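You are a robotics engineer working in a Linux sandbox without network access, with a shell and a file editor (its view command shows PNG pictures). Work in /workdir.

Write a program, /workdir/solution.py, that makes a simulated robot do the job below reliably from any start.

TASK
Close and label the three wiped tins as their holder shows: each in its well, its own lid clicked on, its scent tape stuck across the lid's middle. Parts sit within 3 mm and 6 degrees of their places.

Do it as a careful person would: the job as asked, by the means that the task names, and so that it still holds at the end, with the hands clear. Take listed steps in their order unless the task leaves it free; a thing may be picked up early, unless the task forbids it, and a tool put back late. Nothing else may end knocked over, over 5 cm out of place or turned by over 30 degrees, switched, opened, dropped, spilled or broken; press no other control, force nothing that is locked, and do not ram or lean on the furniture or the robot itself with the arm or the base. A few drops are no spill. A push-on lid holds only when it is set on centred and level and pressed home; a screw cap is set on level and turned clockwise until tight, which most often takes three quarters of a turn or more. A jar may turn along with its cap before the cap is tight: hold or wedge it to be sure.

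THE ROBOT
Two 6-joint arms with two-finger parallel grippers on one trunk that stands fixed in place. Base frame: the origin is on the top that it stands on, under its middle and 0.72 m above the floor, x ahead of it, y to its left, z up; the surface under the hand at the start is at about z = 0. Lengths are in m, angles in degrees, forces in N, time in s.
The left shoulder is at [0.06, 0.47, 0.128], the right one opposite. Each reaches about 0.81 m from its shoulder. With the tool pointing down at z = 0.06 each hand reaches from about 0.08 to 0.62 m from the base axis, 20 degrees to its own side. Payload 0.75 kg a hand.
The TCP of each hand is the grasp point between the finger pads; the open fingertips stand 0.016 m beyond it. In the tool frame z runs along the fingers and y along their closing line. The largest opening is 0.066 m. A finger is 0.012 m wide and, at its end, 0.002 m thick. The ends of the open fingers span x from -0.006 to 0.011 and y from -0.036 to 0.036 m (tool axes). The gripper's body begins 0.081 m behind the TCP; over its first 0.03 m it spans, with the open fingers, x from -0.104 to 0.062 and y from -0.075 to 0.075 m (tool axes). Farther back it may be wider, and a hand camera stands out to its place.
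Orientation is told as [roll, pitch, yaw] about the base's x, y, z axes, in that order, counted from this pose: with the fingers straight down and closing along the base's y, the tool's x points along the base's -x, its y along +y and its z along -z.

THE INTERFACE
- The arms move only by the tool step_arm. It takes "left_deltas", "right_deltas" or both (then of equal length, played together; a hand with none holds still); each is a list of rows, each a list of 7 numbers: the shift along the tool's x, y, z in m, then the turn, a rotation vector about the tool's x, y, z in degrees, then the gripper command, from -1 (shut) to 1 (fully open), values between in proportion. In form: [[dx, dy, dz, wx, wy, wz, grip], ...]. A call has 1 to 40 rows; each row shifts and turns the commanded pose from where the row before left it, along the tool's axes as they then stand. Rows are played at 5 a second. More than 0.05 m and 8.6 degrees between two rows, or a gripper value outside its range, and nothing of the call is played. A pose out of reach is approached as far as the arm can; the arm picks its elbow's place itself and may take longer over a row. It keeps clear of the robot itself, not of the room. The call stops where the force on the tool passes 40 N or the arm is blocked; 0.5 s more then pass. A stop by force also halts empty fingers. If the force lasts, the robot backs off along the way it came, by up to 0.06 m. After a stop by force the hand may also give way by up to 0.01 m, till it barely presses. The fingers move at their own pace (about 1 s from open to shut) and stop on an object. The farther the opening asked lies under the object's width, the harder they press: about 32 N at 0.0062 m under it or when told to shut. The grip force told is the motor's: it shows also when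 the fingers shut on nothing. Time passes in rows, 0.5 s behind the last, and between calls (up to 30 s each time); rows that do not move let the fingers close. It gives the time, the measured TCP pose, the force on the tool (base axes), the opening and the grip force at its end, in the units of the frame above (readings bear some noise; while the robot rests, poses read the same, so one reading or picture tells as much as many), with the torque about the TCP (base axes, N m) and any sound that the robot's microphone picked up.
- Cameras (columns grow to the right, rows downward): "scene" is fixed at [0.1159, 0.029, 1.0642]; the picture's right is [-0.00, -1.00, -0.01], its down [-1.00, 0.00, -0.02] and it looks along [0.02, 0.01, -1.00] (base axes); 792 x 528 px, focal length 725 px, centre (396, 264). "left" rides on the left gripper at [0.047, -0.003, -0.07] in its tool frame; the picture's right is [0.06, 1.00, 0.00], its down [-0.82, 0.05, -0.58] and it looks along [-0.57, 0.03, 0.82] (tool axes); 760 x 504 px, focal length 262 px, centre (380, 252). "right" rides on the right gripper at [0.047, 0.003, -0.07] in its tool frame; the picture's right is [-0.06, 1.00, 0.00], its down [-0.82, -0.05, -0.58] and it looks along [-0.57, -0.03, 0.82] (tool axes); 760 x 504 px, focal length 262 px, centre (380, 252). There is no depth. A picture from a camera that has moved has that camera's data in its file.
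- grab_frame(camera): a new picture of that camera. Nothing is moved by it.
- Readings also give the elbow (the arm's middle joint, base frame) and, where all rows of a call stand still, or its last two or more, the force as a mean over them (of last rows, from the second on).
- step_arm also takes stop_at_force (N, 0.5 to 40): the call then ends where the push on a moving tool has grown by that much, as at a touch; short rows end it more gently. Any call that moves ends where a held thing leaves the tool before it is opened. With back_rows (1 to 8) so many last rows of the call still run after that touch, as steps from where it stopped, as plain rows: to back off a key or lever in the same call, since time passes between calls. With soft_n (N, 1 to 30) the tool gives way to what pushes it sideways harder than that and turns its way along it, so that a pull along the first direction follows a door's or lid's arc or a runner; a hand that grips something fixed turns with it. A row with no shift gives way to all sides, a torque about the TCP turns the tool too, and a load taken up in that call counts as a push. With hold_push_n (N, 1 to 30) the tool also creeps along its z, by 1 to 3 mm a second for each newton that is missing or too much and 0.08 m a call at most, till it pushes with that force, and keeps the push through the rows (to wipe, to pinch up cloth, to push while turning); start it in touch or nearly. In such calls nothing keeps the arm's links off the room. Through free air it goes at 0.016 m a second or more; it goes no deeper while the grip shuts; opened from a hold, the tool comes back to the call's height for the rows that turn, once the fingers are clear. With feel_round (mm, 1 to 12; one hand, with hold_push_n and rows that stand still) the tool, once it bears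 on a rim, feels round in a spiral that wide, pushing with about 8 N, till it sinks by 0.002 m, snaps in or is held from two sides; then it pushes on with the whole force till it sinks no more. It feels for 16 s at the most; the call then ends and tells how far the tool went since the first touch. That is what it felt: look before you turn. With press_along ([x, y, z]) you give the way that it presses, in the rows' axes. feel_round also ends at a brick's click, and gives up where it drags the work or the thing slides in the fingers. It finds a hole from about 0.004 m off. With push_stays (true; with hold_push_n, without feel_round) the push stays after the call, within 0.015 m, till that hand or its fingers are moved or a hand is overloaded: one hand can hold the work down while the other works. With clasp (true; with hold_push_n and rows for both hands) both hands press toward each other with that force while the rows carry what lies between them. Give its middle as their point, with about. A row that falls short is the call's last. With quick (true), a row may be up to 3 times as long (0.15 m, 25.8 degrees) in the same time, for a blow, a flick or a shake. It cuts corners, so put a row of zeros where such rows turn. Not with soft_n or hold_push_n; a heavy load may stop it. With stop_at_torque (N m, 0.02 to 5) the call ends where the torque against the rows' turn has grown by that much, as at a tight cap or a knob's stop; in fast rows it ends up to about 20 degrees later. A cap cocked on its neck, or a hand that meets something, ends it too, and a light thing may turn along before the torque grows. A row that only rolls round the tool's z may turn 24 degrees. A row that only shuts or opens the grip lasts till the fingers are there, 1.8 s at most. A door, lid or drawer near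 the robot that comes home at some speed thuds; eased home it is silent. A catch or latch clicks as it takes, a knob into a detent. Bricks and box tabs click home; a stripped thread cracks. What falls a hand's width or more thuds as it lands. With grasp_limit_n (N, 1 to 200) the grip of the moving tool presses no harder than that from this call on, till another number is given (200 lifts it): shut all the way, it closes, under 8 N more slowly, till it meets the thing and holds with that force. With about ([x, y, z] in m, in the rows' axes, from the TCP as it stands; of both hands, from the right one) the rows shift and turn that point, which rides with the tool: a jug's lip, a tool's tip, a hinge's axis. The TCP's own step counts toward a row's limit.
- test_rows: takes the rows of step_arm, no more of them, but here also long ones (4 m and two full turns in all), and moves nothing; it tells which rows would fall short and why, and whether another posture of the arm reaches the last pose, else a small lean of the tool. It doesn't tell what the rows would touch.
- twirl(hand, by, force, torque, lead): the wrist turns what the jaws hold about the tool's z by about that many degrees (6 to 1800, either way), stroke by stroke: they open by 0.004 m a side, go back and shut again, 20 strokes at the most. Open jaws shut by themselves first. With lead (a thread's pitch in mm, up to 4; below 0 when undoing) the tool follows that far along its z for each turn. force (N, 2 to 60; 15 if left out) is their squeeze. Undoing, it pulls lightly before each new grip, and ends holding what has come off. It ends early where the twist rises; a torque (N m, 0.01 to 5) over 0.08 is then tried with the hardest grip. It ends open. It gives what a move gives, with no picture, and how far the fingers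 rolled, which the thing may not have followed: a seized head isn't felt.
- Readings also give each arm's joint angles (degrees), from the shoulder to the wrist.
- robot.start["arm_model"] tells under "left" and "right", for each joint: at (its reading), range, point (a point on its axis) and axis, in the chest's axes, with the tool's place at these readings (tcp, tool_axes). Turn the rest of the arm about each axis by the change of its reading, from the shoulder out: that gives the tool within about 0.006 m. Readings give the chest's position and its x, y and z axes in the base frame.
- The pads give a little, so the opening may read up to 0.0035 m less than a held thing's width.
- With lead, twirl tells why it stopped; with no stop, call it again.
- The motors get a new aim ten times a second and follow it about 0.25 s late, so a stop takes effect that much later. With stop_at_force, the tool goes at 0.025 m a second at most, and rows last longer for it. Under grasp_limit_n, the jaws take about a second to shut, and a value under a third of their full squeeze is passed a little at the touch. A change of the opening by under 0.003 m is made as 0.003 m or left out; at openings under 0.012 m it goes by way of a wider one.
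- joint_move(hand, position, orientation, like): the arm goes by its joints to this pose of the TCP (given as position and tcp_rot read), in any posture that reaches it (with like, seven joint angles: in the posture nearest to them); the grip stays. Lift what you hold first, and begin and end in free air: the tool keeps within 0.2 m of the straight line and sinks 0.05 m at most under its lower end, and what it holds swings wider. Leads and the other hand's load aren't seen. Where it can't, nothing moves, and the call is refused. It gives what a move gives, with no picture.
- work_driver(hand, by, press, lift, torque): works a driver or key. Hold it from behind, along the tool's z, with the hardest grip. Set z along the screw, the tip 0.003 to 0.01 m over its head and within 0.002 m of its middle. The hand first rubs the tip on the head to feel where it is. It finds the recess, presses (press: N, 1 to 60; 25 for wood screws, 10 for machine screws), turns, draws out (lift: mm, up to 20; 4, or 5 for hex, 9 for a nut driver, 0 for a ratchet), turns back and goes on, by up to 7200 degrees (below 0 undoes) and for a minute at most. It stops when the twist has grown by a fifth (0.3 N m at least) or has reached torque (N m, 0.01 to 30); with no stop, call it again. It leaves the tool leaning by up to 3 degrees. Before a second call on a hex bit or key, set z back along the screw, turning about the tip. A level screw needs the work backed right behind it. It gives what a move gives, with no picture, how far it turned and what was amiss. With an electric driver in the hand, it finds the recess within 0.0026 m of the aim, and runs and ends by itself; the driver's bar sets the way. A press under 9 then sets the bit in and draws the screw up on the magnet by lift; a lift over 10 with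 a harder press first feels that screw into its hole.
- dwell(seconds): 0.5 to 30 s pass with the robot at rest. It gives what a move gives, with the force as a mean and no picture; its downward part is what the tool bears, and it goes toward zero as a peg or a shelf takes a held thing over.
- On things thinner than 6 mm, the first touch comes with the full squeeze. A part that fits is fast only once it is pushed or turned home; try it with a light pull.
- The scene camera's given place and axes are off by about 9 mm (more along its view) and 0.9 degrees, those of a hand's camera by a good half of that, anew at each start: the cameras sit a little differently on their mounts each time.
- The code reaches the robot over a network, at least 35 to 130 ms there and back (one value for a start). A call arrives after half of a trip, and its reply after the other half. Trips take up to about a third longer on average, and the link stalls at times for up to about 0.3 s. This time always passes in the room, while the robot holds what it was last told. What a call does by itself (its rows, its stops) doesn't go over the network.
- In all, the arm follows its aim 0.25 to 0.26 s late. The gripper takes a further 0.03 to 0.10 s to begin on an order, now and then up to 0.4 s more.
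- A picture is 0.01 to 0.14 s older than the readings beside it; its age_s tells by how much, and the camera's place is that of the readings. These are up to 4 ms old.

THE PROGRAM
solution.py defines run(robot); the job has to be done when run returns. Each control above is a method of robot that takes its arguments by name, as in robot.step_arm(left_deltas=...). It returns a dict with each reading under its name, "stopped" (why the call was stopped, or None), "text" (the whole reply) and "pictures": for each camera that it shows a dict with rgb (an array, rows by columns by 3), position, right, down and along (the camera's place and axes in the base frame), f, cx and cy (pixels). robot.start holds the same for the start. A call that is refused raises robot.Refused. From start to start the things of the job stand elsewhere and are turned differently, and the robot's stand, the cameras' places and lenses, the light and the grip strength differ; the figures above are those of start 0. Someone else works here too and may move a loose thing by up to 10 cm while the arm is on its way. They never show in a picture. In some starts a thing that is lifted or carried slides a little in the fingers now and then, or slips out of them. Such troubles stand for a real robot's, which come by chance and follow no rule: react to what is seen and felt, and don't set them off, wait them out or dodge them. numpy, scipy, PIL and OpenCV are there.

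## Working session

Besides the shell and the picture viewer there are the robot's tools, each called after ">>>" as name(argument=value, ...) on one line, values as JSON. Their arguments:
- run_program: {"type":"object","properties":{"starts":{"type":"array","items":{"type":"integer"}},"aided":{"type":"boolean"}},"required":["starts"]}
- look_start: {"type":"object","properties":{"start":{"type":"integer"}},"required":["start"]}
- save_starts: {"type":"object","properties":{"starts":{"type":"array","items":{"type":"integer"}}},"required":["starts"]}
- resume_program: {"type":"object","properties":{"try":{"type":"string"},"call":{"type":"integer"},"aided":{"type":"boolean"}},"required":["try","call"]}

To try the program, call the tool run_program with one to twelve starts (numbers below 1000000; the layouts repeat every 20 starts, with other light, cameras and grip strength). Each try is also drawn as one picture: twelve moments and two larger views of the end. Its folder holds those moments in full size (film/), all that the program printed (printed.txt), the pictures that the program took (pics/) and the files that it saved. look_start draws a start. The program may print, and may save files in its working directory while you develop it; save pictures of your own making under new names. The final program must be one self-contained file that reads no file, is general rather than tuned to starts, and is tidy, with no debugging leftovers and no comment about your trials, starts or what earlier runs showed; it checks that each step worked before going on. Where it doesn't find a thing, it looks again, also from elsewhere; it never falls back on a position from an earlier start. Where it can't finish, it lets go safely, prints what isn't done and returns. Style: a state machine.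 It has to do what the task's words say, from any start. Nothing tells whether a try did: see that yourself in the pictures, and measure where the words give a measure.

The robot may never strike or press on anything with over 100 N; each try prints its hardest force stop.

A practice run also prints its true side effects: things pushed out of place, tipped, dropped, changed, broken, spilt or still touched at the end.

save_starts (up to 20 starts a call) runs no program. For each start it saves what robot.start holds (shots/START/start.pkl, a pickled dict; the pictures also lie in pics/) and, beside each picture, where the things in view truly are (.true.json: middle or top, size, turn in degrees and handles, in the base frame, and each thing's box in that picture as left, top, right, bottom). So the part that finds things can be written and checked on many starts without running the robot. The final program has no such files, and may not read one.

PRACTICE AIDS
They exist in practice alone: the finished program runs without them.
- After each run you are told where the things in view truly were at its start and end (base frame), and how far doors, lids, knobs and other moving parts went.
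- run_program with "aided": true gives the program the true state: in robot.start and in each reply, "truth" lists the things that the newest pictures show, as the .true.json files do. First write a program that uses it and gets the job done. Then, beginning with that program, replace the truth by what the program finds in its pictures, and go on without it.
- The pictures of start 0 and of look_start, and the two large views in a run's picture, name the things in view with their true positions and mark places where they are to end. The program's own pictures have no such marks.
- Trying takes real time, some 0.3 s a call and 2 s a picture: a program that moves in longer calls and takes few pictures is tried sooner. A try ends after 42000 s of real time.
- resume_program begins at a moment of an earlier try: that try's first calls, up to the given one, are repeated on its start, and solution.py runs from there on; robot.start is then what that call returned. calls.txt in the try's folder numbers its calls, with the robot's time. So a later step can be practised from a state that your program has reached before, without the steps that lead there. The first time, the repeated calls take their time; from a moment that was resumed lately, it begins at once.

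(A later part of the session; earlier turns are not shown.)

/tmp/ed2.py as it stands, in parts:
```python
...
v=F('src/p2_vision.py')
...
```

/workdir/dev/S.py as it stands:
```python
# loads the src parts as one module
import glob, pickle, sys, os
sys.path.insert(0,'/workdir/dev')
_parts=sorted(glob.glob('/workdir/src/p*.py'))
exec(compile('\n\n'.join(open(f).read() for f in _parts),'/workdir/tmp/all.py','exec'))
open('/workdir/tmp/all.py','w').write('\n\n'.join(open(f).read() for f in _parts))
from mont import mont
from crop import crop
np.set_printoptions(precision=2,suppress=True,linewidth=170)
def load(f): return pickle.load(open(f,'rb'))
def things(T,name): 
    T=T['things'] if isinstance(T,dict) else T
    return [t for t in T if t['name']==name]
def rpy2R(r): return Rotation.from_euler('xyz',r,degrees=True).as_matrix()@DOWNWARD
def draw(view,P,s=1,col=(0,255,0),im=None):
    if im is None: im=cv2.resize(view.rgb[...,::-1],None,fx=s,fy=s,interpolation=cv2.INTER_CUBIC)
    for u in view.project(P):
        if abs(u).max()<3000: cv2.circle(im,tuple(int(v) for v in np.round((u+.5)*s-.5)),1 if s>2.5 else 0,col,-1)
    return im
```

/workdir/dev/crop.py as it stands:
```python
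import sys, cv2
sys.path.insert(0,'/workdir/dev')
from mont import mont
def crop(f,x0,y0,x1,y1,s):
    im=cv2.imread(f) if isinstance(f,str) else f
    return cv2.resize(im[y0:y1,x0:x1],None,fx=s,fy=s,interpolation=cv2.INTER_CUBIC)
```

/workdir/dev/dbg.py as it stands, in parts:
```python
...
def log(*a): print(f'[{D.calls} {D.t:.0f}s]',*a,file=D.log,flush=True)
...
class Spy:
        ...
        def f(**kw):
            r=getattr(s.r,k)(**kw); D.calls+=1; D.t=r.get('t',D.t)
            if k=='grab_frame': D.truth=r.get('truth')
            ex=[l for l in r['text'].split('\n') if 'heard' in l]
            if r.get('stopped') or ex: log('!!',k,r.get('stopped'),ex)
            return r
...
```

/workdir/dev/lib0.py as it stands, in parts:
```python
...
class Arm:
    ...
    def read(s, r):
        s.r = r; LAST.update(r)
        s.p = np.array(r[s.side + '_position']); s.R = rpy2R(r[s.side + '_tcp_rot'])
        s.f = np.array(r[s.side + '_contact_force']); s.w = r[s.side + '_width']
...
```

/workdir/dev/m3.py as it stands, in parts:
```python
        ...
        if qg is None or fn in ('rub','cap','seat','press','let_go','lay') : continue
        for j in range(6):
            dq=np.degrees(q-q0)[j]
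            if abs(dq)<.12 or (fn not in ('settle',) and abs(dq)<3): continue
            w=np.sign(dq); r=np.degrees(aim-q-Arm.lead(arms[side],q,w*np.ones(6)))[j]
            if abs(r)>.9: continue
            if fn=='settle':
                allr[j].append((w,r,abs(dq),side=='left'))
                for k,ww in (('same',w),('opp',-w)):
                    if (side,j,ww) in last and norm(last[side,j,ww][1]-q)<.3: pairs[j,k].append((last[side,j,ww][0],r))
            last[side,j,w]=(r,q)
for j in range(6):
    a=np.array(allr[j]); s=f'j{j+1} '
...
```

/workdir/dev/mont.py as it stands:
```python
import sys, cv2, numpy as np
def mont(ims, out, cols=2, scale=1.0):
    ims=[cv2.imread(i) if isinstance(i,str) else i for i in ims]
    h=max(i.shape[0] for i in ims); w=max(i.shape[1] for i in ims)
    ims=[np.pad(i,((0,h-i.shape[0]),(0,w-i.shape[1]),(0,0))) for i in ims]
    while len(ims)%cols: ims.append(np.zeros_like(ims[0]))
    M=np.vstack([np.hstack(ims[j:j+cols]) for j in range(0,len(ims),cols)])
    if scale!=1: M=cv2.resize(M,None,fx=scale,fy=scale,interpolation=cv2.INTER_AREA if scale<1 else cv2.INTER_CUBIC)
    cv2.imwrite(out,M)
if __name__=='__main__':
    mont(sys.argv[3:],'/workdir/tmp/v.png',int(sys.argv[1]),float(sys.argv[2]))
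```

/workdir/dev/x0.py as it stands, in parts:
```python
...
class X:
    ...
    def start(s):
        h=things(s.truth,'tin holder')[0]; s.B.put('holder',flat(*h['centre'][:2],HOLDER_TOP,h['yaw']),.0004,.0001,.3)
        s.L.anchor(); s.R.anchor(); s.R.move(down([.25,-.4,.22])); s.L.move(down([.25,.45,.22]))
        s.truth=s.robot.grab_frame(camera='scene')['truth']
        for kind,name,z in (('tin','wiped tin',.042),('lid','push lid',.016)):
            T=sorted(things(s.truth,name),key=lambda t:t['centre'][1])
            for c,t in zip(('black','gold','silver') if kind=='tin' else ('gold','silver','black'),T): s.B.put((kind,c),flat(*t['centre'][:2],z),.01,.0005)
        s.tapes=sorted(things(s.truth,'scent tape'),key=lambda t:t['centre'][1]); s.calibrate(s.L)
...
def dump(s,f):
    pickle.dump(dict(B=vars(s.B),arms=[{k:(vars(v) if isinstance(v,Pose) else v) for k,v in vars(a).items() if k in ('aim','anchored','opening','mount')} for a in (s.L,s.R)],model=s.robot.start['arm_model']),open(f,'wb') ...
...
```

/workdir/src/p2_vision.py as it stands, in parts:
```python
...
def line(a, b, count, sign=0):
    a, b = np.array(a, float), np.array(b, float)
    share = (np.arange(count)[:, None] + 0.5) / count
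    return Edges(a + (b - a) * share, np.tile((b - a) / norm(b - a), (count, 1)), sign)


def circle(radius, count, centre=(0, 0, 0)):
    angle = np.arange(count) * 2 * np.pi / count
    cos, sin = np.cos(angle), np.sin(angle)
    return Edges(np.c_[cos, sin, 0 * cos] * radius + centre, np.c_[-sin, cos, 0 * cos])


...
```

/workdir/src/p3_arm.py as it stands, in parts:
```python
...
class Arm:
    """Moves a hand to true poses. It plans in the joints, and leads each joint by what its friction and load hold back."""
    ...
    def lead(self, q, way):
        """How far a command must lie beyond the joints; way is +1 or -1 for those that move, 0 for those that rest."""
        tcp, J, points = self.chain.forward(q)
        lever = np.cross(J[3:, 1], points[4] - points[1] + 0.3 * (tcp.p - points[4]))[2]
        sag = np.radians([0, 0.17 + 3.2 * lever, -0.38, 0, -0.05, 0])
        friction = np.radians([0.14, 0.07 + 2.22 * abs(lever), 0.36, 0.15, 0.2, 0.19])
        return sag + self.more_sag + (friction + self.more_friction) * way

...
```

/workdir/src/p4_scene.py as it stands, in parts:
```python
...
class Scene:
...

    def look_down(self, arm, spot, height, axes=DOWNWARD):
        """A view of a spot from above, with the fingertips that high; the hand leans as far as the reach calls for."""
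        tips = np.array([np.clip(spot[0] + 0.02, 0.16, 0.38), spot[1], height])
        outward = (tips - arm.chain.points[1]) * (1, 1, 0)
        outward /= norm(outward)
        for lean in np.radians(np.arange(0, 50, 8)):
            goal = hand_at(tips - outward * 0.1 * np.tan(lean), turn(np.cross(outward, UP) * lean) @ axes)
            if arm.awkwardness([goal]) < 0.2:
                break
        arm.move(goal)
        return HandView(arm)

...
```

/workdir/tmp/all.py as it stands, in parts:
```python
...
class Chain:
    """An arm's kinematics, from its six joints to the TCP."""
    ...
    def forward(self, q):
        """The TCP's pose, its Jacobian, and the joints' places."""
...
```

```bash
cd /workdir && awk '/== peel \(.tape., 2\)/{c++} c==1' runs/033_start6/log.txt | head -50 | cut -c1-240; echo; awk '/== lay \(.tape., 2\)/{c++} c==1' runs/033_start7/log.txt | head -40 | cut -c1-240
```

```text
[395 506s] == peel ('tape', 2)
[401 518s] view 72 peel
[401 518s]   upd ('tape', 2) True surprise 2.8 [ 226.9 -125.7   70.3] T[ 227. -130.   70.] z[0.07, 0.071] tilt0 yaw-23.0
[401 518s]   tape ('tape', 2) True q 0.94 [0.22, 0.33, 0.82]
[403 520s] view 73 peel
[403 520s]   upd ('tape', 2) True surprise 1.1 [ 226.9 -125.7   70.2] T[ 227. -130.   70.] z[0.07, 0.071] tilt0 yaw-23.0
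[403 520s]   tape ('tape', 2) True q 0.87 [0.23, 0.36, 0.74]
[408 526s]   grip right 0 0.0003 32.9 [ 217.3 -122.    72.9]
[410 529s] view 74 peel
[410 529s] == lay ('tape', 2)
[411 533s] !! step_arm stopped in row 15 (left hand): the force on the tool passed its limit at 55 N (the readings are from after the stop) (hand on the other arm); the commanded pose is now the measured one []
[411 533s] TROUBLE lay the left hand was stopped: stopped in row 15 (left hand): the force on the tool passed its limit at 55 N (the readings are from after the stop) (hand on the other arm); the commanded pose is now the measured one
[411 533s] == lift ('tape', 2)
[414 536s] == lay ('tape', 2)
[416 537s] view 75 lay_sight_well
[416 537s]   upd ('lid', 2) True surprise 0.6 [265.3  42.8  49.9] T[270.  33.  44.] z[0.038, 0.05] tilt0 yaw-132.0
[416 537s]   round ('lid', 2) True q 0.75 0.77 90 [265.5  42.4  49.1] tilt 1.9 T[270.  33.  44.] z[0.038, 0.05] tilt0 yaw-132.0
[416 537s]   plan (np.float64(4.400182262340983), 15, 52) swing 30
[418 540s] view 76 lay
[418 540s]   upd ('lid', 2) True surprise 1.4 [265.8  42.3  49.9] T[270.  33.  44.] z[0.038, 0.05] tilt0 yaw-132.0
[418 540s]   round ('lid', 2) True q 0.76 0.78 90 [265.1  41.6  50.1] tilt 2.3 T[270.  33.  44.] z[0.038, 0.05] tilt0 yaw-132.0
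[420 543s] view 77 lay
[420 543s]   track [-9.6  5.9  0.2 -0.8  1.7 -1.7] q 0.93 (array([268.9,  46.5,  90. ]), 59, 11) T[271.  36.  88.] z[0.068, 0.108] tilt56 yaw13.0 lid [265.8  42.3  49.9] T[270.  33.  44.] z[0.038, 0.05] tilt0 yaw-132.0
[423 545s] view 78 lay
[423 545s]   track [ 0.3  0.4  0.1 -0.7 -0.2 -0.1] q 0.96 (array([275.6,  44.9,  79.8]), 57, 15) T[278.  35.  78.] z[0.059, 0.098] tilt54 yaw16.0 lid [265.8  42.3  49.9] T[270.  33.  44.] z[0.038, 0.05] tilt0 yaw-132.0
[423 545s] == lower ('tape', 2)
[425 548s] view 79 lower
[425 548s]   bent h 22.7 guess [-1.6  0.4  0. ] seen [-2.3  1.1  0. ] yaw -0.7 q 0.69
[427 549s] view 80 lower
[427 549s]   bent h 18.9 guess [-1.1  0.4  0. ] seen [-2.9  0.4  0. ] yaw -0.6 q 0.60
[429 551s] view 81 lower
[429 551s]   bent h 11.9 guess [0.9 0.8 0. ] seen [0.8 0.8 0. ] yaw -0.4 q 0.64
[431 552s] view 82 lower
[431 552s]   bent h 10.1 guess [0.2 0.1 0. ] seen [0.4 0.2 0. ] yaw -1.1 q 0.82
[433 553s] view 83 lower
[433 553s]   bent h 5.3 guess [-0.5 -0.8  0. ] seen [ 0.4 -1.1  0. ] yaw -2.8 q 0.84
[435 556s] == pin ('tape', 2)
[436 558s]   grip left 0 0.0 25.8 [305.4  78.8 129.2]
[439 566s] == release ('tape', 2)
[442 572s] == rub ('tape', 2)
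[453 602s] == inspect ('tape', 2)
[455 603s] view 84 inspect
[455 603s]   track None q 0.15 None T[221.  12.  92.] z[0.067, 0.117] tilt90 yaw-104.0 lid [265.8  42.3  49.9] T[270.  34.  44.] z[0.038, 0.05] tilt0 yaw-134.0
[457 604s] view 85 inspect
[457 604s]   track None q 0.21 None T[221.  12.  92.] z[0.067, 0.117] tilt90 yaw-101.0 lid [265.8  42.3  49.9] T[270.  34.  44.] z[0.038, 0.05] tilt0 yaw-134.0
[459 606s] view 86 inspect
[459 606s]   track None q 0.15 None T[221.  12.  92.] z[0.067, 0.117] tilt91 yaw-96.0 lid [265.8  42.3  49.9] T[270.  34.  44.] z[0.038, 0.05] tilt0 yaw-134.0
[459 606s] TROUBLE inspect the tape doesn't lie across the lid's middle
[459 606s] == withdraw ('tape', 2)
[460 608s]   grip left 0.066 0.0661 0.0 [276.4  67.  130.5]

[412 533s] == lay ('tape', 2)
[414 537s] view 80 lay_sight_well
[414 537s]   upd ('lid', 2) True surprise 0.7 [221.7 -27.9  49.9] T[225. -29.  44.] z[0.038, 0.05] tilt0 yaw-146.0
[414 537s]   round ('lid', 2) True q 0.72 0.77 90 [221.9 -28.3  49.3] tilt 3.7 T[225. -29.  44.] z[0.038, 0.05] tilt0 yaw-146.0
[414 537s]   plan (4.2582353127216335, 90, 52) swing 0
[416 541s] view 81 lay
[416 541s]   upd ('lid', 2) True surprise 1.6 [221.9 -27.7  49.9] T[225. -29.  44.] z[0.038, 0.05] tilt0 yaw-146.0
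[416 541s]   round ('lid', 2) True q 0.77 0.78 90 [222.4 -27.4  48.8] tilt 1.4 T[225. -29.  44.] z[0.038, 0.05] tilt0 yaw-146.0
[418 546s] view 82 lay
[418 546s]   track [ 4.4 -2.2  1.5 -2.2 -0.9  2.7] q 0.56 (array([224. , -14.6,  81.4]), 56, 94) T[225. -15.  85.] z[0.065, 0.105] tilt56 yaw95.0 lid [221.9 -27.7  49.9] T[225. -29.  44.] z[0.038, 0.05] tilt0 yaw-146.0
[421 549s] view 83 lay
[421 549s]   track [-1.1  0.3  1.3 -1.9 -0.4  2.2] q 0.80 (array([221.1, -17.3,  82.4]), 56, 94) T[223. -18.  85.] z[0.064, 0.105] tilt57 yaw94.0 lid [221.9 -27.7  49.9] T[225. -29.  44.] z[0.038, 0.05] tilt0 yaw-146.0
[421 549s] == lower ('tape', 2)
[423 552s] view 84 lower
[423 552s]   bent h 20.8 guess [-0.7  0.7  0. ] seen [0.5 0.9 0. ] yaw 6.1 q 0.76
[425 553s] view 85 lower
[425 553s]   bent h 17.3 guess [-0.3  0.4  0. ] seen [0.7 0.4 0. ] yaw 5.0 q 0.77
[427 554s] view 86 lower
[427 554s]   bent h 13.8 guess [0.1 1.1 0. ] seen [0.6 0.9 0. ] yaw 4.2 q 0.75
[429 556s] view 87 lower
[429 556s]   bent h 12.6 guess [ 0.2 -0.9  0. ] seen [ 0.7 -0.8  0. ] yaw 4.0 q 0.77
[431 557s] view 88 lower
[431 557s]   bent h 8.7 guess [-0.  -0.3  0. ] seen [ 0.7 -0.2  0. ] yaw 2.9 q 0.78
[433 560s] == pin ('tape', 2)
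[434 562s]   grip left 0 0.0 26.1 [222.    2.  106.5]
[437 567s] == release ('tape', 2)
[440 573s] == rub ('tape', 2)
[451 591s] == inspect ('tape', 2)
[454 593s] view 89 inspect
[454 593s]   track [-2.  -0.7  0.2 -0.1 -0.1  4.7] q 0.86 (array([221.7, -28. ,  50.6]), 0, 95) T[225. -30.  50.] z[0.05, 0.05] tilt0 yaw95.0 lid [221.9 -27.7  49.9] T[224. -27.  44.] z[0.038, 0.05] tilt0 yaw-145.0
[454 593s] == finish ('tape', 2)
[459 607s] end [('lid', 0), ('lid', 1), ('lid', 2), ('tape', 0), ('tape', 1), ('tape', 2), ('tin', 0), ('tin', 1), ('tin', 2)] {}
```

```bash
cd /workdir && cat dev/m1.py; python3 dev/m1.py 033_start10 192 207 | cut -c1-220; echo; python3 dev/m1.py 033_start5 288 303 | cut -c1-220; sed -n '289,303p' runs/033_start5/calls.txt | cut -c1-200; cat dev/V.py; ls runs/033_start5/film
```

```text
from S import *
np.set_printoptions(precision=1)
d=glob.glob(f'/workdir/runs/{sys.argv[1]}')[0]; M=load(d+'/moves.pkl'); st=load('/workdir/shots/0/start.pkl')
class A: pass
U=np.array([1e3,1e3,1e3,57.3,57.3,57.3])
for c,side,fn,ln,q0,qg,q,aim,miss in M:
    if int(sys.argv[2])<=c<=int(sys.argv[3]):
        a=A(); a.chain=Chain(st['arm_model'][side],np.array(st['chest position']))
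        print(c,side[0],fn,'miss',(miss*U)[:3],'want',np.round(np.degrees(qg-q0)*10).astype(int),'short',np.round(np.degrees(qg-q)*10).astype(int),'aim-q-sag',np.round(np.degrees(aim-q-Arm.lead(a,q,0))*10).astype(int),np.round(np.degrees(q)).astype(int))

289 353.5 s step_arm
290 353.5 s grab_frame
291 354.9 s step_arm
292 355.9 s step_arm
293 356.9 s step_arm
294 357.8 s step_arm
295 358.8 s step_arm
296 359.7 s step_arm
297 360.9 s step_arm
298 361.9 s step_arm
299 363.0 s step_arm
300 364.0 s step_arm
301 364.8 s joint_move
302 366.7 s step_arm
303 368.0 s step_arm
from S import *
def lv(f):
    d=load(f); p=dict(d['pic'])
    if p['rgb'].ndim<3: p['rgb']=cv2.imdecode(p['rgb'],1)
    v=View(p); v.camera=Pose(**d['cam']); v.tool=Pose(**d['tool']); v.d=d
    if d.get('mount'):
        for side in (-1,1): v.hide(v.tool(finger_body(side,d['width'])),4)
    return v
def vf(run,n): return glob.glob(f'/workdir/runs/{run}*/{int(n):03d}_*.pkl')[0]
if __name__=='__main__':
    # V.py run cols scale x0 y0 x1 y1 n...
    a=sys.argv; b=list(map(int,a[4:8])); s=float(a[3])
    mont([cv2.resize(lv(vf(*(n.split(':') if ':' in n else (a[1],n)))).rgb[b[1]:b[3],b[0]:b[2],::-1],None,fx=s,fy=s,interpolation=cv2.INTER_CUBIC if s>1 else cv2.INTER_AREA) for n in a[8:]],'/workdir/tmp/v.png',int(a[2]))
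00_0s.png
01_31s.png
02_68s.png
03_91s.png
04_129s.png
05_181s.png
06_252s.png
07_342s.png
08_452s.png
09_512s.png
10_587s.png
11_680s.pngTraceback (most recent call last):
  File "/workdir/dev/m1.py", line 9, in <module>
    print(c,side[0],fn,'miss',(miss*U)[:3],'want',np.round(np.degrees(qg-q0)*10).astype(int),'short',np.round(np.degrees(qg-q)*10).astype(int),'aim-q-sag',np.round(np.degrees(aim-q-Arm.lead(a,q,0))*10).astype(int),np.round(np.degrees(q)).astype(int))
                                                                                                                                                                                     ~~~~~~~~^^^^^^^
  File "/workdir/tmp/all.py", line 650, in lead
    return sag + self.more_sag + (friction + self.more_friction) * way
                 ^^^^^^^^^^^^^
AttributeError: 'A' object has no attribute 'more_sag'
Traceback (most recent call last):
  File "/workdir/dev/m1.py", line 9, in <module>
    print(c,side[0],fn,'miss',(miss*U)[:3],'want',np.round(np.degrees(qg-q0)*10).astype(int),'short',np.round(np.degrees(qg-q)*10).astype(int),'aim-q-sag',np.round(np.degrees(aim-q-Arm.lead(a,q,0))*10).astype(int),np.round(np.degrees(q)).astype(int))
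                                                                                                                                                                                     ~~~~~~~~^^^^^^^
  File "/workdir/tmp/all.py", line 650, in lead
    return sag + self.more_sag + (friction + self.more_friction) * way
                 ^^^^^^^^^^^^^
AttributeError: 'A' object has no attribute 'more_sag'
```

View /workdir/runs/033_start6/film.png

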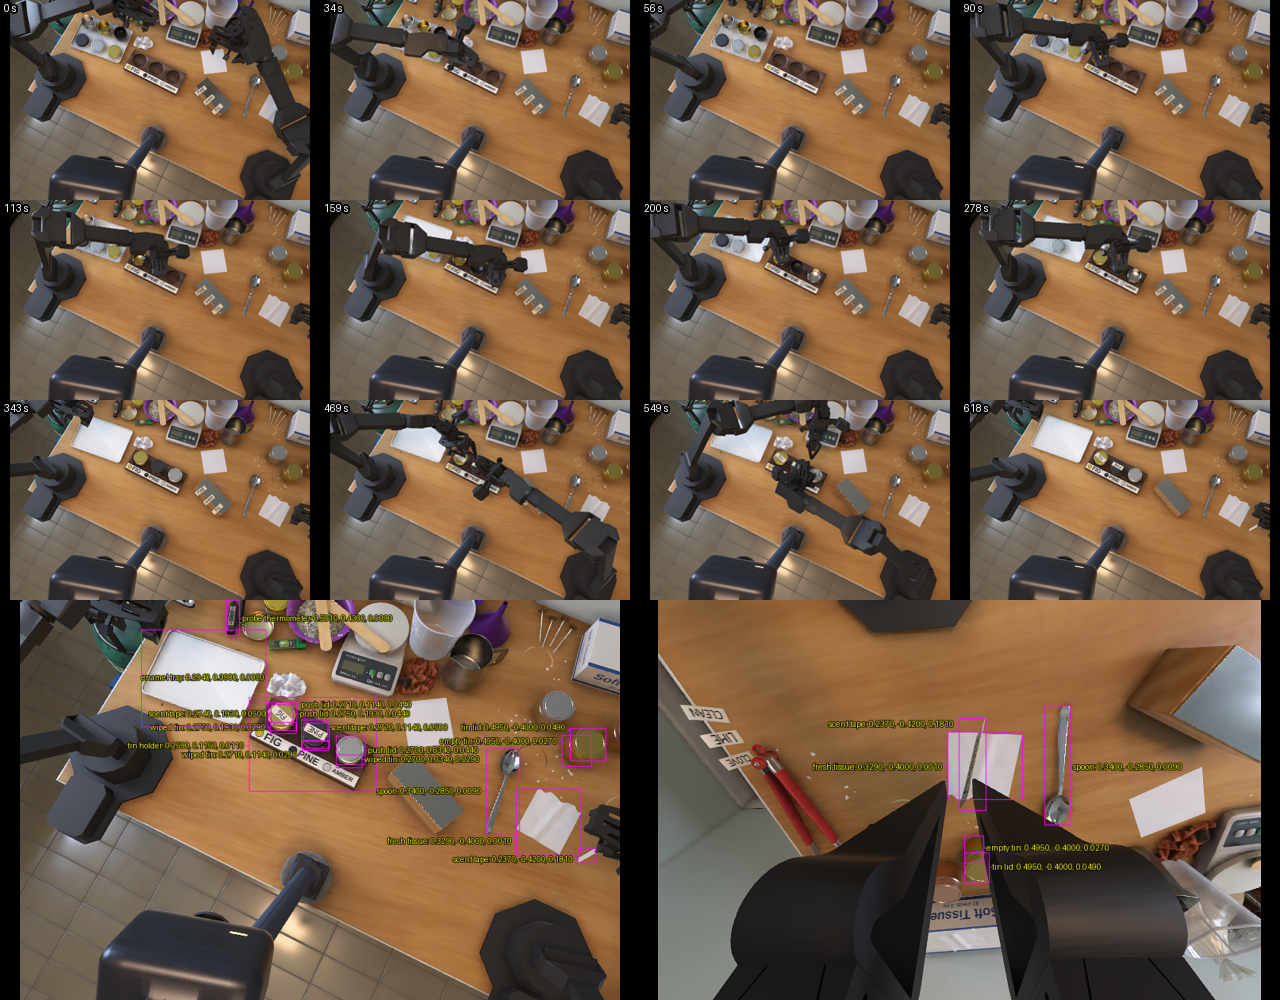

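```bash
cd /workdir && sed -i 's/^class A: pass/class A: more_sag=more_friction=0/' dev/m1.py; python3 dev/m1.py 033_start10 192 207 | cut -c1-220; echo; python3 dev/m1.py 033_start5 288 303 | cut -c1-220; echo;  python3 dev/m1.py 033_start6 404 446 | cut -c1-220
```

```text
192 l sight_well miss [-0.1 -0.7  1.2] want [ 711  527 -735   -7  209  505] short [ 0 -3  2  1 -4 -1] aim-q-sag [ 1  9 -3  0  4  0] [66 31 67 -4 81  7]
194 l cap miss [0.1 0.9 1.7] want [  -1 -173  348    2 -310   -1] short [-1 -4  3  1 -1 -3] aim-q-sag [-3  6  5  3  2 -6] [ 66  14 102  -3  51   7]
195 l settle miss [-0.2  0.1  0.8] want [-1 -3  4  1 -3 -3] short [ 0 -1  0  0  1 -2] aim-q-sag [ -2 -13   3   2   4  -5] [ 66  14 102  -3  50   7]
196 l settle miss [-0.3  0.4 -1.1] want [ 0 -1  0  0  1 -2] short [ 0  1  1 -1  0  0] aim-q-sag [  0 -12  -1   0   9  -4] [ 66  14 102  -3  50   6]
197 l settle miss [ 0.1 -1.1  1. ] want [ 0  1  1 -1  0  0] short [ 0 -1  1  1 -4 -1] aim-q-sag [ 0  8  3  1  2 -3] [ 66  14 102  -4  51   7]
198 l settle miss [ 0.8 -1.1 -0.1] want [ 0 -1  1  1 -4 -1] short [-1  1 -2  1 -1 -3] aim-q-sag [ -1 -11   1   3   2  -6] [ 66  14 102  -4  50   7]
199 l settle miss [ 0.3  0.4 -0.5] want [-1  1 -2  1 -1 -3] short [-1  1 -1  2  2 -4] aim-q-sag [-4 10 -7  5  5 -9] [ 66  14 102  -4  50   7]
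200 l settle miss [ 1.1 -1.7  0.1] want [-1  1 -1  2  2 -4] short [-1  0  0  2 -6 -3] aim-q-sag [ -4  10  -6   5   3 -10] [ 66  14 102  -4  51   7]
201 l cap miss [ 0.9 -0.7  0.1] want [ -1   7   3   2 -15  -3] short [-1  0  1  1 -4  1] aim-q-sag [-4 10  2  5 -1 -7] [ 66  15 102  -4  50   6]
202 l cap miss [ 0.2 -0.3  0.2] want [ -1  12 -18   1   2   1] short [ 1  0  0 -3 -1  0] aim-q-sag [-2 10 -6  1  5 -1] [ 66  16 101  -3  50   6]
203 l cap miss [-0.5  0.9 -0.1] want [   1   90 -139   -3  178    0] short [ 1 -1  1 -1  1  3] aim-q-sag [ 1 10 -5  0  7 -2] [66 25 86 -3 68  6]
204 l cap miss [ 0.1 -0.2 -0.6] want [0 0 0 0 0 0] short [ 0  0  1  0 -2  0] aim-q-sag [-1 -1 -1  3  2 -5] [66 25 86 -3 68  6]
205 l cap miss [ 0.6 -0.1 -6.3] want [  0   5   6   0 -11   0] short [  0   5   5  -2 -11   2] aim-q-sag [-1 16  7  1 -8 -3] [66 25 86 -3 68  6]
206 l rise miss [-0.4  0.4 -0.4] want [  0 -10 -14   0  24   0] short [ 1 -2  4 -1 -4  2] aim-q-sag [ -1 -15  -2   2   2  -3] [66 24 85 -3 71  6]
207 l sight_well miss [-0.7  0.7  1.6] want [   2   70 -179   -4  107    7] short [ 1 -3  2 -1  0  2] aim-q-sag [ 2  9 -4  0  6  0] [66 32 66 -3 81  6]

289 r lay miss [-0.2  1.8  5.5] want [ -114   614 -1020   544   -49  -930] short [  0   5 -18   4   8  -8] aim-q-sag [ -1  20 -20   3  10  -8] [ 77  59  29 -14  52 -68]
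291 r settle miss [-0.6  2.5  3.6] want [ -8 -36  76  15 -67   4] short [  1   6 -18   0   9  -7] aim-q-sag [  0  -8 -13  -1   7  -1] [ 76  54  38 -13  44 -67]
292 r settle miss [-0.2  1.5  3.3] want [  1   6 -18   0   9  -7] short [ -1   3 -12   7   6  -5] aim-q-sag [  1  20 -20   4  10  -7] [ 76  55  38 -13  45 -67]
293 r settle miss [0.  1.2 3.8] want [ -1   3 -12   7   6  -5] short [-1  1 -7  5  2 -2] aim-q-sag [  0  19 -18   4   9  -6] [ 76  55  37 -13  45 -67]
294 r settle miss [-0.8  0.  -4.9] want [-1  1 -7  5  2 -2] short [ 0  0  9  3 -9 -1] aim-q-sag [ 0  4 -2  5 -1 -6] [ 76  55  36 -13  46 -68]
295 r settle miss [0.9 1.1 3.2] want [ 0  0  9  3 -9 -1] short [ 0  0 -4 -1 -1  1] aim-q-sag [ 0  5 -4  2  1 -4] [ 76  55  37 -13  45 -68]
296 r settle miss [-0.  -0.9 -5.8] want [ 0  0 -4 -1 -1  1] short [ 0  1  8  0 -4  2] aim-q-sag [ 0  5 -1 -4 -3  2] [ 76  55  36 -13  46 -68]
297 l rise miss [-0.8 -1.5 -0. ] want [  0 -14 -17  -5  25  18] short [ 1 -1  3  5 -3  0] aim-q-sag [ 1 -7 -3  4  1  3] [ 22  -4 120  32  73 -22]
298 l rise miss [-1.1 -0.5 -0. ] want [ 0 -5 -7 -2 10  7] short [ 2 -2  3  1 -2  3] aim-q-sag [ 2 -8 -2  0  2  5] [ 21  -5 119  31  74 -22]
299 r rise miss [0.7 0.7 3.3] want [  0   1 -30   7  28 -10] short [ 0 -1 -3 -4 -1  4] aim-q-sag [ 0 14 -6 -2  1  2] [ 76  55  33 -12  49 -69]
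300 r rise miss [-0.1  1.8  4.8] want [  0   4 -32   6  28  -9] short [  0   5 -17   5   7  -7] aim-q-sag [  0  19 -20   6   9  -9] [ 76  55  31 -12  51 -69]
303 l rise miss [-1.  -0.5 -0.8] want [  0  -9 -19  -1  28   3] short [ 2  0  2  0 -2 -1] aim-q-sag [ 2 -7 -3 -1  2  1] [ 37  -7 114   5  71  -5]

404 r settle miss [ 2.7 -0.5  0.2] want [-4  3  4 -8 -6  4] short [-1  1  0 -7  1  4] aim-q-sag [-3 12  3 -5  0  2] [ 81  36  75 -26 109  24]
405 r settle miss [ 1.3 -0.1 -0.1] want [-1  1  0 -7  1  4] short [ 0  2 -1 -4  1  1] aim-q-sag [-3 13 -1 -5  3  2] [ 80  36  75 -26 109  24]
406 r settle miss [0.2 0.1 0.9] want [ 0  2 -1 -4  1  1] short [ 0  0 -1 -1  1  0] aim-q-sag [-1 12 -5 -4  4  1] [ 80  36  75 -26 109  24]
407 r peel miss [-0.2  0.1  0. ] want [-13   7  19  -5 -29   0] short [ 0  1 -1  0  1  0] aim-q-sag [-3 13  2 -4  2  0] [ 79  36  77 -27 106  24]
409 r peel miss [-0.  -0.   0.8] want [  0 -36 -47 -13  75 -38] short [ 0  0 -1 -1  2  1] aim-q-sag [ -1 -12  -5  -5   6  -1] [ 79  33  72 -29 114  21]
412 l rise miss [  0.8  -1.5 -15.4] want [  0  -4 -14   0  18  -1] short [ 1 23 -5 -2  4 -2] aim-q-sag [-1  7 -9 -1  5 -3] [60 17 81  1 79 -1]
415 l sight_well miss [-16.4 -32.2 -30.7] want [ 38  90 -65  15 -11   5] short [ 31  63 -40  11  -9  13] aim-q-sag [ 32  73 -44  14 -10  14] [61 20 78  2 79 -2]
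417 l lay miss [-10.2 -28.9 -24.6] want [-148  213 -205  363  203 -267] short [ 30  60 -54  10   0  12] aim-q-sag [ 27  70 -57  14   1   9] [ 43  35  63  37  99 -29]
419 r lay miss [0.  2.6 1.2] want [  67  290 -486 -199  -69 -399] short [  1   5 -12  -3   0  -5] aim-q-sag [ -2  20 -17  -6   0  -7] [ 84  61  26 -48 109 -19]
421 r settle miss [-1.1  1.1  0.3] want [ -3 -55 127   6 -78  65] short [ 2  1 -1 -3 -1  1] aim-q-sag [ -1 -14   3  -2   0   2] [ 83  56  38 -47 101 -13]
422 r settle miss [-0.1  0.5  0.1] want [ 2  1 -1 -3 -1  1] short [ 1  1 -1 -2  0 -1] aim-q-sag [ 2  1 -5 -6  0  1] [ 84  56  38 -48 101 -13]
424 r lower miss [ 0.1 -0.4 -1.7] want [  5  -3  36   5 -20  27] short [ 0 -2  7  1 -5  4] aim-q-sag [  1 -16   9   0  -4   5] [ 84  55  41 -47 100 -10]
426 r lower miss [-0.  -0.4 -1.9] want [ 2 -4 19  2 -9 11] short [ 0  0  4  0 -3  2] aim-q-sag [  1 -15  10  -1  -4   5] [ 84  55  43 -47  99  -9]
428 r lower miss [ 0.2 -0.9  2.1] want [ 0  1  7  1 -6  6] short [ 0 -6  7  0 -3  1] aim-q-sag [-1  8 15 -1 -6  5] [ 84  56  43 -47  99  -9]
430 r lower miss [ 0.1 -0.1  0.9] want [ 1 -4  9  1 -3  4] short [ 0 -1  1 -1  0  0] aim-q-sag [  1 -18  12  -2  -4   4] [ 84  56  43 -47  98  -8]
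432 r lower miss [0.8 1.  2.7] want [ 1 -1  5  1 -3  4] short [-1  0 -6  0  2 -2] aim-q-sag [ 0 -3  6 -2 -2  2] [ 84  56  45 -47  98  -8]
434 r lower miss [-0.2  0.2 -0.6] want [ 1  3 -5  0  2 -1] short [ 0  2 -2  0  1 -1] aim-q-sag [ 1 12 -4 -3  3 -1] [ 85  56  44 -47  98  -8]
435 r lower miss [-0.8 -0.1 -2.9] want [ 1  3  6  1 -6  7] short [-2  2 -2  9  0 -3] aim-q-sag [ 0 13  7  7 -3  0] [ 85  56  45 -47  97  -7]
437 l pin miss [-10.3 -28.6 -23.2] want [ 53  59  33  13 -81 -19] short [ 30  58 -54  12  -2  11] aim-q-sag [ 30  69 -48  15  -3   8] [ 45  35  72  37  91 -32]
438 l pin miss [-11.  -27.1 -24.5] want [ 30  61 -51  11  -7   7] short [ 30  59 -53   9   1  10] aim-q-sag [ 30  70 -57  12   0  11] [ 45  35  72  37  91 -33]
439 l pin miss [-10.9 -26.9 -24. ] want [ 30  68 -45   9 -13   1] short [ 29  59 -54   9   1  11] aim-q-sag [ 30  69 -57  12   0   9] [ 45  36  73  37  89 -34]
440 r release miss [-1.3  0.5 -1.3] want [ -4   3 -14  -2   5 -10] short [ 0  3 -5  4  3 -2] aim-q-sag [-2 15 -8 -1  5 -3] [ 84  56  44 -48  98  -8]
441 r release miss [-2.  -0.1 -0.3] want [ 24 -25  49  12   0  33] short [ 1  0 -1  3  2  1] aim-q-sag [  2 -16   8   2   1   4] [ 87  53  49 -47  97  -4]
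442 r release miss [-0.8  0.1 -1.8] want [ 19 -43 -15  -2  55 -27] short [ 1  4 -3  0  3  1] aim-q-sag [  2 -13  -6  -5   5   0] [ 88  49  48 -47 103  -7]
443 l rub miss [-10.5 -27.2 -24.4] want [ 29  49 -64   9  17  22] short [ 29  59 -53  11   0  10] aim-q-sag [ 29  69 -56  14   1  11] [ 45  35  72  37  91 -32]
444 l rub miss [-10.9 -27.9 -24.4] want [ 39  51 -34  14 -14  11] short [ 30  62 -58   9   4  12] aim-q-sag [ 30  72 -61  13   2  12] [ 46  34  74  38  89 -32]
445 l rub miss [-11.7 -25.  -26.8] want [ 30  62 -58   9   4  12] short [ 28  57 -44   9  -4   7] aim-q-sag [ 29  40 -48  12  -3   8] [ 46  34  73  38  90 -32]
446 l rub miss [-11.2 -25.5 -24.1] want [ 36  50 -31  12 -14  10] short [ 28  58 -50  10   1   7] aim-q-sag [ 28  68 -53  13   0   8] [ 47  34  75  38  89 -32]
```

```bash
cd /workdir && sed -n '410,416p' runs/033_start6/calls.txt; awk '/== cap \(.lid., 1\)/{c++} c>=1' runs/033_start18/log.txt | head -42 | cut -c1-200; python3 dev/m1.py 033_start18 178 190; cat dev/S.py
```

```text
410 529.2 s grab_frame
411 532.9 s step_arm
412 534.1 s step_arm
413 534.9 s joint_move
414 535.7 s joint_move
415 536.7 s step_arm
416 536.9 s grab_frame
[178 216s] == cap ('lid', 1)
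[180 220s] view 37 cap_sight_well
[180 220s]   held [ 0.1  0.1 -0.3  0.  -1.1  0. ] q 0.69 [307.3 141.5 103.8] T[306. 139.  96.] z[0.09, 0.102] tilt0 yaw-113.0
[180 220s]   upd ('tin', 1) True surprise 0.9 [281.1 177.9  47.9] T[279. 175.  29.] z[0.01, 0.048] tilt0 yaw-128.0
[180 220s]   round ('tin', 1) True q 0.77 0.76 57 [280.8 177.7  46.2] tilt 5.4 T[279. 175.  29.] z[0.01, 0.048] tilt0 yaw-128.0
[189 235s]   grip left 0.066 0.066 0.0 [282.6 175.2  46. ]
[191 237s] == press ('lid', 1)
[192 237s] view 38 press
[192 237s]   upd holder True surprise 1.0 [268.1 177.2  22. ] T[266. 175.  11.] z[0.0, 0.022] tilt0 yaw-92.0
[192 237s]   holder True q 0.85 80
[192 237s]   round ('lid', 1) False q 0.43 0.47 90 [285.  174.9  53.2] tilt 2.0 T[280. 173.  48.] z[0.037, 0.059] tilt7 yaw-114.0
[192 237s] TROUBLE press the lid doesn't sit on its tin
[192 237s] == withdraw ('lid', 1)
[193 238s]   grip left 0.066 0.066 0.1 [281.5 176.4  74.4]
[195 240s] == fetch ('lid', 1)
[197 241s]   angles (-15, 0)
[199 244s] view 39 fetch
[199 244s]   upd ('lid', 1) True surprise 2.0 [285.6 176.1  53.4] T[280. 173.  48.] z[0.037, 0.059] tilt7 yaw-114.0
[199 244s]   round ('lid', 1) True q 0.49 0.57 90 [286.4 176.1  54. ] tilt 8.1 T[280. 173.  48.] z[0.037, 0.059] tilt7 yaw-114.0
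[201 245s] view 40 fetch
[201 245s]   upd ('lid', 1) True surprise 4.0 [284.2 175.9  53.6] T[280. 173.  48.] z[0.037, 0.059] tilt7 yaw-114.0
[201 245s]   round ('lid', 1) True q 0.57 0.67 90 [282.8 175.8  53.8] tilt 9.7 T[280. 173.  48.] z[0.037, 0.059] tilt7 yaw-114.0
[206 251s]   grip left 0.052000000000000005 0.0588 26.6 [284.9 176.7  44.6]
[208 253s] == cap ('lid', 1)
[210 255s] view 41 cap_sight_well
[210 255s]   held [ 1.9 -0.8 -1.7 -0.3 -2.2 -0. ] q 0.64 [305.1 141.9 104. ] T[304. 140.  97.] z[0.086, 0.107] tilt7 yaw-151.0
[210 255s]   upd ('tin', 1) True surprise 0.7 [281.1 178.5  48. ] T[279. 175.  29.] z[0.01, 0.048] tilt0 yaw-126.0
[210 255s]   round ('tin', 1) True q 0.65 0.78 55 [281.3 178.8  47.8] tilt 8.1 T[279. 175.  29.] z[0.01, 0.048] tilt0 yaw-126.0
[221 271s]   grip left 0.066 0.066 0.2 [283.3 173.4  39.5]
[223 273s] == press ('lid', 1)
[224 273s] view 42 press
[224 273s]   upd holder True surprise 1.4 [267.5 177.2  22. ] T[266. 175.  11.] z[0.0, 0.022] tilt0 yaw-92.0
[224 273s]   holder True q 0.85 81
[224 273s]   upd ('lid', 1) True surprise 0.7 [280.9 176.6  53. ] T[280. 174.  45.] z[0.039, 0.051] tilt0 yaw-151.0
[224 273s]   round ('lid', 1) True q 0.67 0.70 90 [280.9 176.7  53.6] tilt 2.0 T[280. 174.  45.] z[0.039, 0.051] tilt0 yaw-151.0
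[225 276s]   grip left 0 0.0 19.2 [283.6 172.6  75.9]
[230 281s]   press 0.000 [0.4, -1.6, 5.4] [280.  176.2  52.9]
[231 282s]   press 0.003 [0.5, -4.0, 15.6] [280.1 176.   52.4]
[232 283s]   press 0.006 [-0.4, -1.1, 19.7] [279.9 175.6  52.2]
[233 284s] !! step_arm None ['heard: snap']
[233 284s]   press 0.009 [-1.5, 0.9, 21.2] [280.  175.6  51.2]
[237 289s]   grip left 0.066 0.066 0.1 [280.4 176.7  75.7]
178 l rise miss [-0.1 -0.   0.4] want [  0 -61 -46   0 107   0] short [ 0  0 -1  0  2  0] aim-q-sag [-1 -8 -2  1  3  1] [-15 -21 141   1  60 -45]
179 l sight_well miss [ 0.5 -0.5  0.4] want [ 689  353 -473   -1  120  461] short [-1  1 -2  1  1 -3] aim-q-sag [ 0  8 -3  1  2 -1] [54 14 94  0 72  1]
181 l cap miss [ 0.1 -0.4 -0.8] want [   0 -136  266   -1 -250    0] short [ 0  1  0  0 -2  1] aim-q-sag [ 0  7  5  0 -2  2] [ 53   1 120   0  47   1]
182 l settle miss [ 0.   0.1 -0.4] want [ 0  2  1  0 -4  1] short [ 0  0  1  0 -1  1] aim-q-sag [-1  6  6  1 -1  3] [ 53   1 121   0  47   1]
183 l cap miss [ 0.2 -0.3 -0.5] want [  0   8   4   0 -12   1] short [ 0  1  0  0 -1  1] aim-q-sag [-1  7  5  1 -2  4] [ 53   2 121   0  46   1]
184 l cap miss [ 0.3 -0.5  0. ] want [  0  13 -16   0   2   1] short [ 0  1 -2  1  1 -4] aim-q-sag [-1  7 -3  3  3 -2] [ 54   3 120   0  46   1]
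185 l cap miss [ 0.4 -0.5 -0.1] want [  -1   88 -115    3  158   -7] short [ 0  2 -3  1  2 -5] aim-q-sag [-2  9 -4  4  4 -5] [ 53  11 108   0  61   1]
186 l cap miss [ 0.3 -0.  -0.1] want [0 0 0 0 0 0] short [ 0  0  0 -1 -1  1] aim-q-sag [-1 -3  3  0 -1  2] [ 53  11 108   0  61   1]
187 l cap miss [ 0.   0.2 -4.6] want [  0   6   6   0 -12   0] short [ 0  7  0  0 -2 -1] aim-q-sag [-1 14  5  2 -3  0] [ 53  11 109   0  60   1]
188 l let_go miss [ 0.  -0.  -0.3] want [0 0 0 0 0 0] short [ 0  0  0  0 -1  0] aim-q-sag [-1 -2  2  1  0  1] [ 53  11 109   0  60   1]
190 l rise miss [ 0.4 -0.6  0.7] want [  0 -14 -13   0  27   0] short [ 1  1 -3 -1  3  2] aim-q-sag [  0 -10  -4   0   4   3] [ 53  10 108   1  63   1]
# loads the src parts as one module
import glob, pickle, sys, os
sys.path.insert(0,'/workdir/dev')
_parts=sorted(glob.glob('/workdir/src/p*.py'))
exec(compile('\n\n'.join(open(f).read() for f in _parts),'/workdir/tmp/all.py','exec'))
open('/workdir/tmp/all.py','w').write('\n\n'.join(open(f).read() for f in _parts))
from mont import mont
from crop import crop
np.set_printoptions(precision=2,suppress=True,linewidth=170)
def load(f): return pickle.load(open(f,'rb'))
def things(T,name): 
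    T=T['things'] if isinstance(T,dict) else T
    return [t for t in T if t['name']==name]
def rpy2R(r): return Rotation.from_euler('xyz',r,degrees=True).as_matrix()@DOWNWARD
def draw(view,P,s=1,col=(0,255,0),im=None):
    if im is None: im=cv2.resize(view.rgb[...,::-1],None,fx=s,fy=s,interpolation=cv2.INTER_CUBIC)
    for u in view.project(P):
        if abs(u).max()<3000: cv2.circle(im,tuple(int(v) for v in np.round((u+.5)*s-.5)),1 if s>2.5 else 0,col,-1)
    return im
```

```bash
cd /workdir && cat > dev/m7.py <<'EOF'
# lead model data: (aim-q) against way and levers
from S import *
import matplotlib; matplotlib.use('Agg'); import matplotlib.pyplot as plt
st=load('/workdir/shots/0/start.pkl'); CH={s:Chain(st['arm_model'][s],np.array(st['chest position'])) for s in ('left','right')}
rows=[]
for d in sorted(glob.glob('/workdir/runs/033_*'))+sorted(glob.glob('/workdir/runs/030_*')):
    M=load(d+'/moves.pkl'); k=int(d.split('start')[1])+100*('030' in d); log=open(d+'/log.txt').read()
    stop=min([int(l[1:].split()[0]) for l in log.split('\n') if 'stopped in row' in l]+[9999])
    for c,side,fn,ln,q0,qg,q,aim,miss in M:
        if c>=stop or qg is None: continue
        if fn not in ('look_down','settle','sight_well','park','rise','inspect'): continue
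        tcp,J,pts=CH[side].forward(q); lev=lambda j,p: np.cross(J[3:,j],p-pts[j])[2]
        rows.append(dict(k=k,side=side,fn=fn,dq=np.degrees(q-q0),want=np.degrees(qg-q0),lag=np.degrees(aim-q),q=np.degrees(q),L=np.array([[lev(j,p) for p in (pts[2],pts[3],pts[4],tcp.p,tcp([-.05,0,0])-tcp.p+pts[j])] for j in range(6)]),lever=lev(1,pts[4]+.3*(tcp.p-pts[4]))))
pickle.dump(rows,open('/workdir/tmp/rows.pkl','wb')); print(len(rows))
fig,ax=plt.subplots(2,3,figsize=(15,9))
for j,a in enumerate(ax.flat):
    for side,m in (('left','.'),('right','x')):
      for sg,col in ((1,'r'),(-1,'b')):
        R=[r for r in rows if r['side']==side and r['dq'][j]*sg>0.5]
        x=[r['q'][0] if j==0 else r['lever'] if j==1 else (.7*r['L'][j][2]+.3*r['L'][j][3]) if j==2 else r['L'][j][3] if j<5 else r['L'][j][4] for r in R]
        a.plot(x,[r['lag'][j] for r in R],m,color=col,ms=3)
    a.set_title(f'j{j+1}'); a.grid()
plt.tight_layout(); plt.savefig('/workdir/tmp/v.png',dpi=80)
EOF
cd dev && python3 m7.py
```

```text
Traceback (most recent call last):
  File "/workdir/dev/m7.py", line 3, in <module>
    import matplotlib; matplotlib.use('Agg'); import matplotlib.pyplot as plt
    ^^^^^^^^^^^^^^^^^
ModuleNotFoundError: No module named 'matplotlib'
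```

```bash
cd /workdir && cat > dev/plot.py <<'EOF'
import cv2, numpy as np
def scatter(series,title,w=430,h=320):
    im=np.full((h,w,3),255,np.uint8); X=np.concatenate([np.ravel(s[0]) for s in series]); Y=np.concatenate([np.ravel(s[1]) for s in series])
    x0,x1=X.min(),X.max()+1e-9; y0,y1=np.percentile(Y,[.3,99.7]); f=lambda x,y:(int(45+(x-x0)/(x1-x0)*(w-55)),int(h-22-(y-y0)/(y1-y0+1e-9)*(h-40)))
    for t in np.linspace(0,1,5):
        x,y=x0+t*(x1-x0),y0+t*(y1-y0); cv2.line(im,f(x,y0),f(x,y1),(220,)*3); cv2.line(im,f(x0,y),f(x1,y),(220,)*3)
        cv2.putText(im,f'{x:.2f}',(f(x,y0)[0]-22,h-5),0,.38,(0,0,0)); cv2.putText(im,f'{y:.2f}',(2,f(x0,y)[1]+4),0,.38,(0,0,0))
    for xs,ys,c in series:
        for x,y in zip(xs,ys): cv2.circle(im,f(x,y),1,c,-1)
    cv2.putText(im,title,(50,13),0,.45,(0,0,0)); return im
EOF
cd dev && python3 - <<'EOF'
s=open('m7.py').read()
s=s.replace("import matplotlib; matplotlib.use('Agg'); import matplotlib.pyplot as plt","from plot import scatter")
s=s[:s.index('fig,ax')]+'''ims=[]
for j in range(6):
    S_=[]
    for side,cols in (('left',((0,0,255),(255,0,0))),('right',((0,150,255),(0,160,0)))):
      for sg,col in zip((1,-1),cols):
        R=[r for r in rows if r['side']==side and r['dq'][j]*sg>1.0]
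        x=[r['q'][0] if j==0 else r['lever'] if j==1 else (.7*r['L'][j][2]+.3*r['L'][j][3]) if j==2 else r['L'][j][3] if j<5 else r['L'][j][4] for r in R]
        S_.append((x,[r['lag'][j] for r in R],col))
    ims.append(scatter(S_,f'j{j+1}'))
mont(ims,'/workdir/tmp/v.png',3)
'''
open('m7.py','w').write(s)
EOF
python3 m7.py
```

```text
3276
```

View /workdir/tmp/v.png

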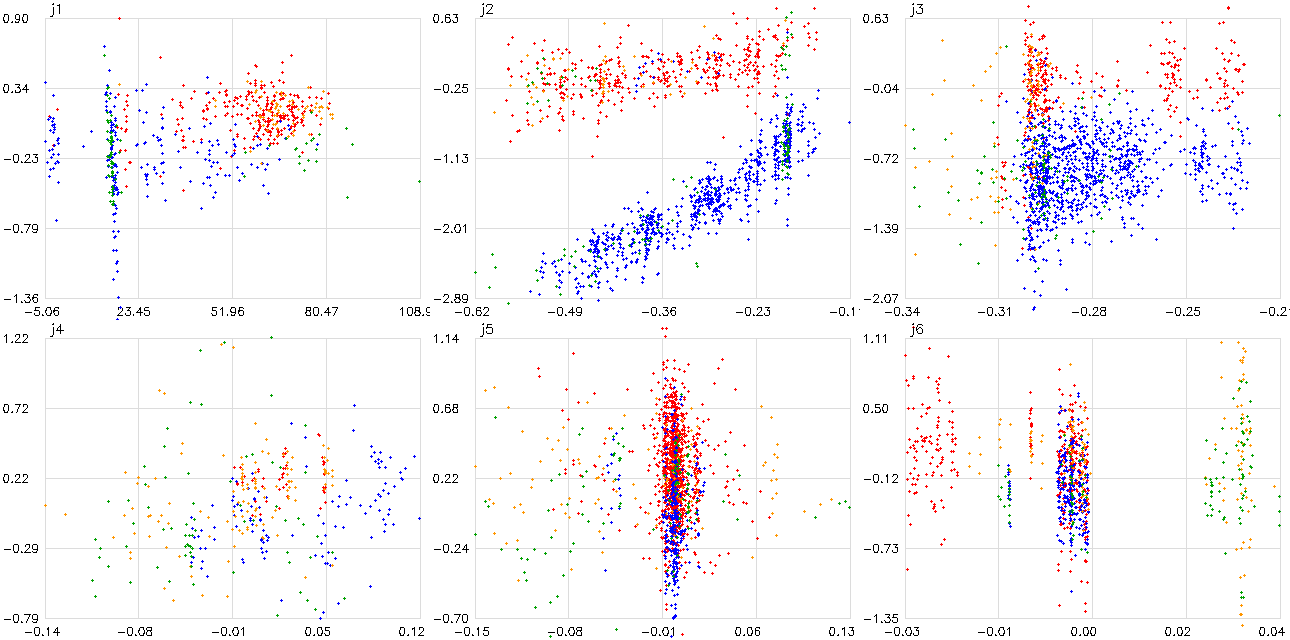

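```bash
cd /workdir/dev && cat > m8.py <<'EOF'
from S import *
from plot import scatter
st=load('/workdir/shots/0/start.pkl'); CH={s:Chain(st['arm_model'][s],np.array(st['chest position'])) for s in ('left','right')}
class A: more_sag=more_friction=0
ims=[]
for run,side in (('033_start10','left'),('033_start5','right'),('033_start2','left'),('033_start2','right')):
    M=load(f'/workdir/runs/{run}/moves.pkl'); a=A(); a.chain=CH[side]; T=[];E=[]
    for c,s,fn,ln,q0,qg,q,aim,miss in M:
        if s!=side or qg is None or fn in('let_go','cap','seat','rub','pin','push_on','release'): continue
        d=np.degrees(q-q0); way=np.where(abs(d)>.5,np.sign(d),0)
        e=aim-q-Arm.lead(a,q,way); T.append(c); E.append(np.where(way!=0,np.degrees(e),np.nan))
    T,E=np.array(T),np.array(E)
    for js in ((0,3,5),(1,2,4)):
        ims.append(scatter([(T[~np.isnan(E[:,j])],E[:,j][~np.isnan(E[:,j])],c) for j,c in zip(js,((0,0,255),(0,160,0),(255,0,0)))],f'{run} {side} j{np.add(js,1)} r,g,b',640,250))
mont(ims,'/workdir/tmp/v.png',2)
EOF
python3 m8.py
```

```text
(no output)
```

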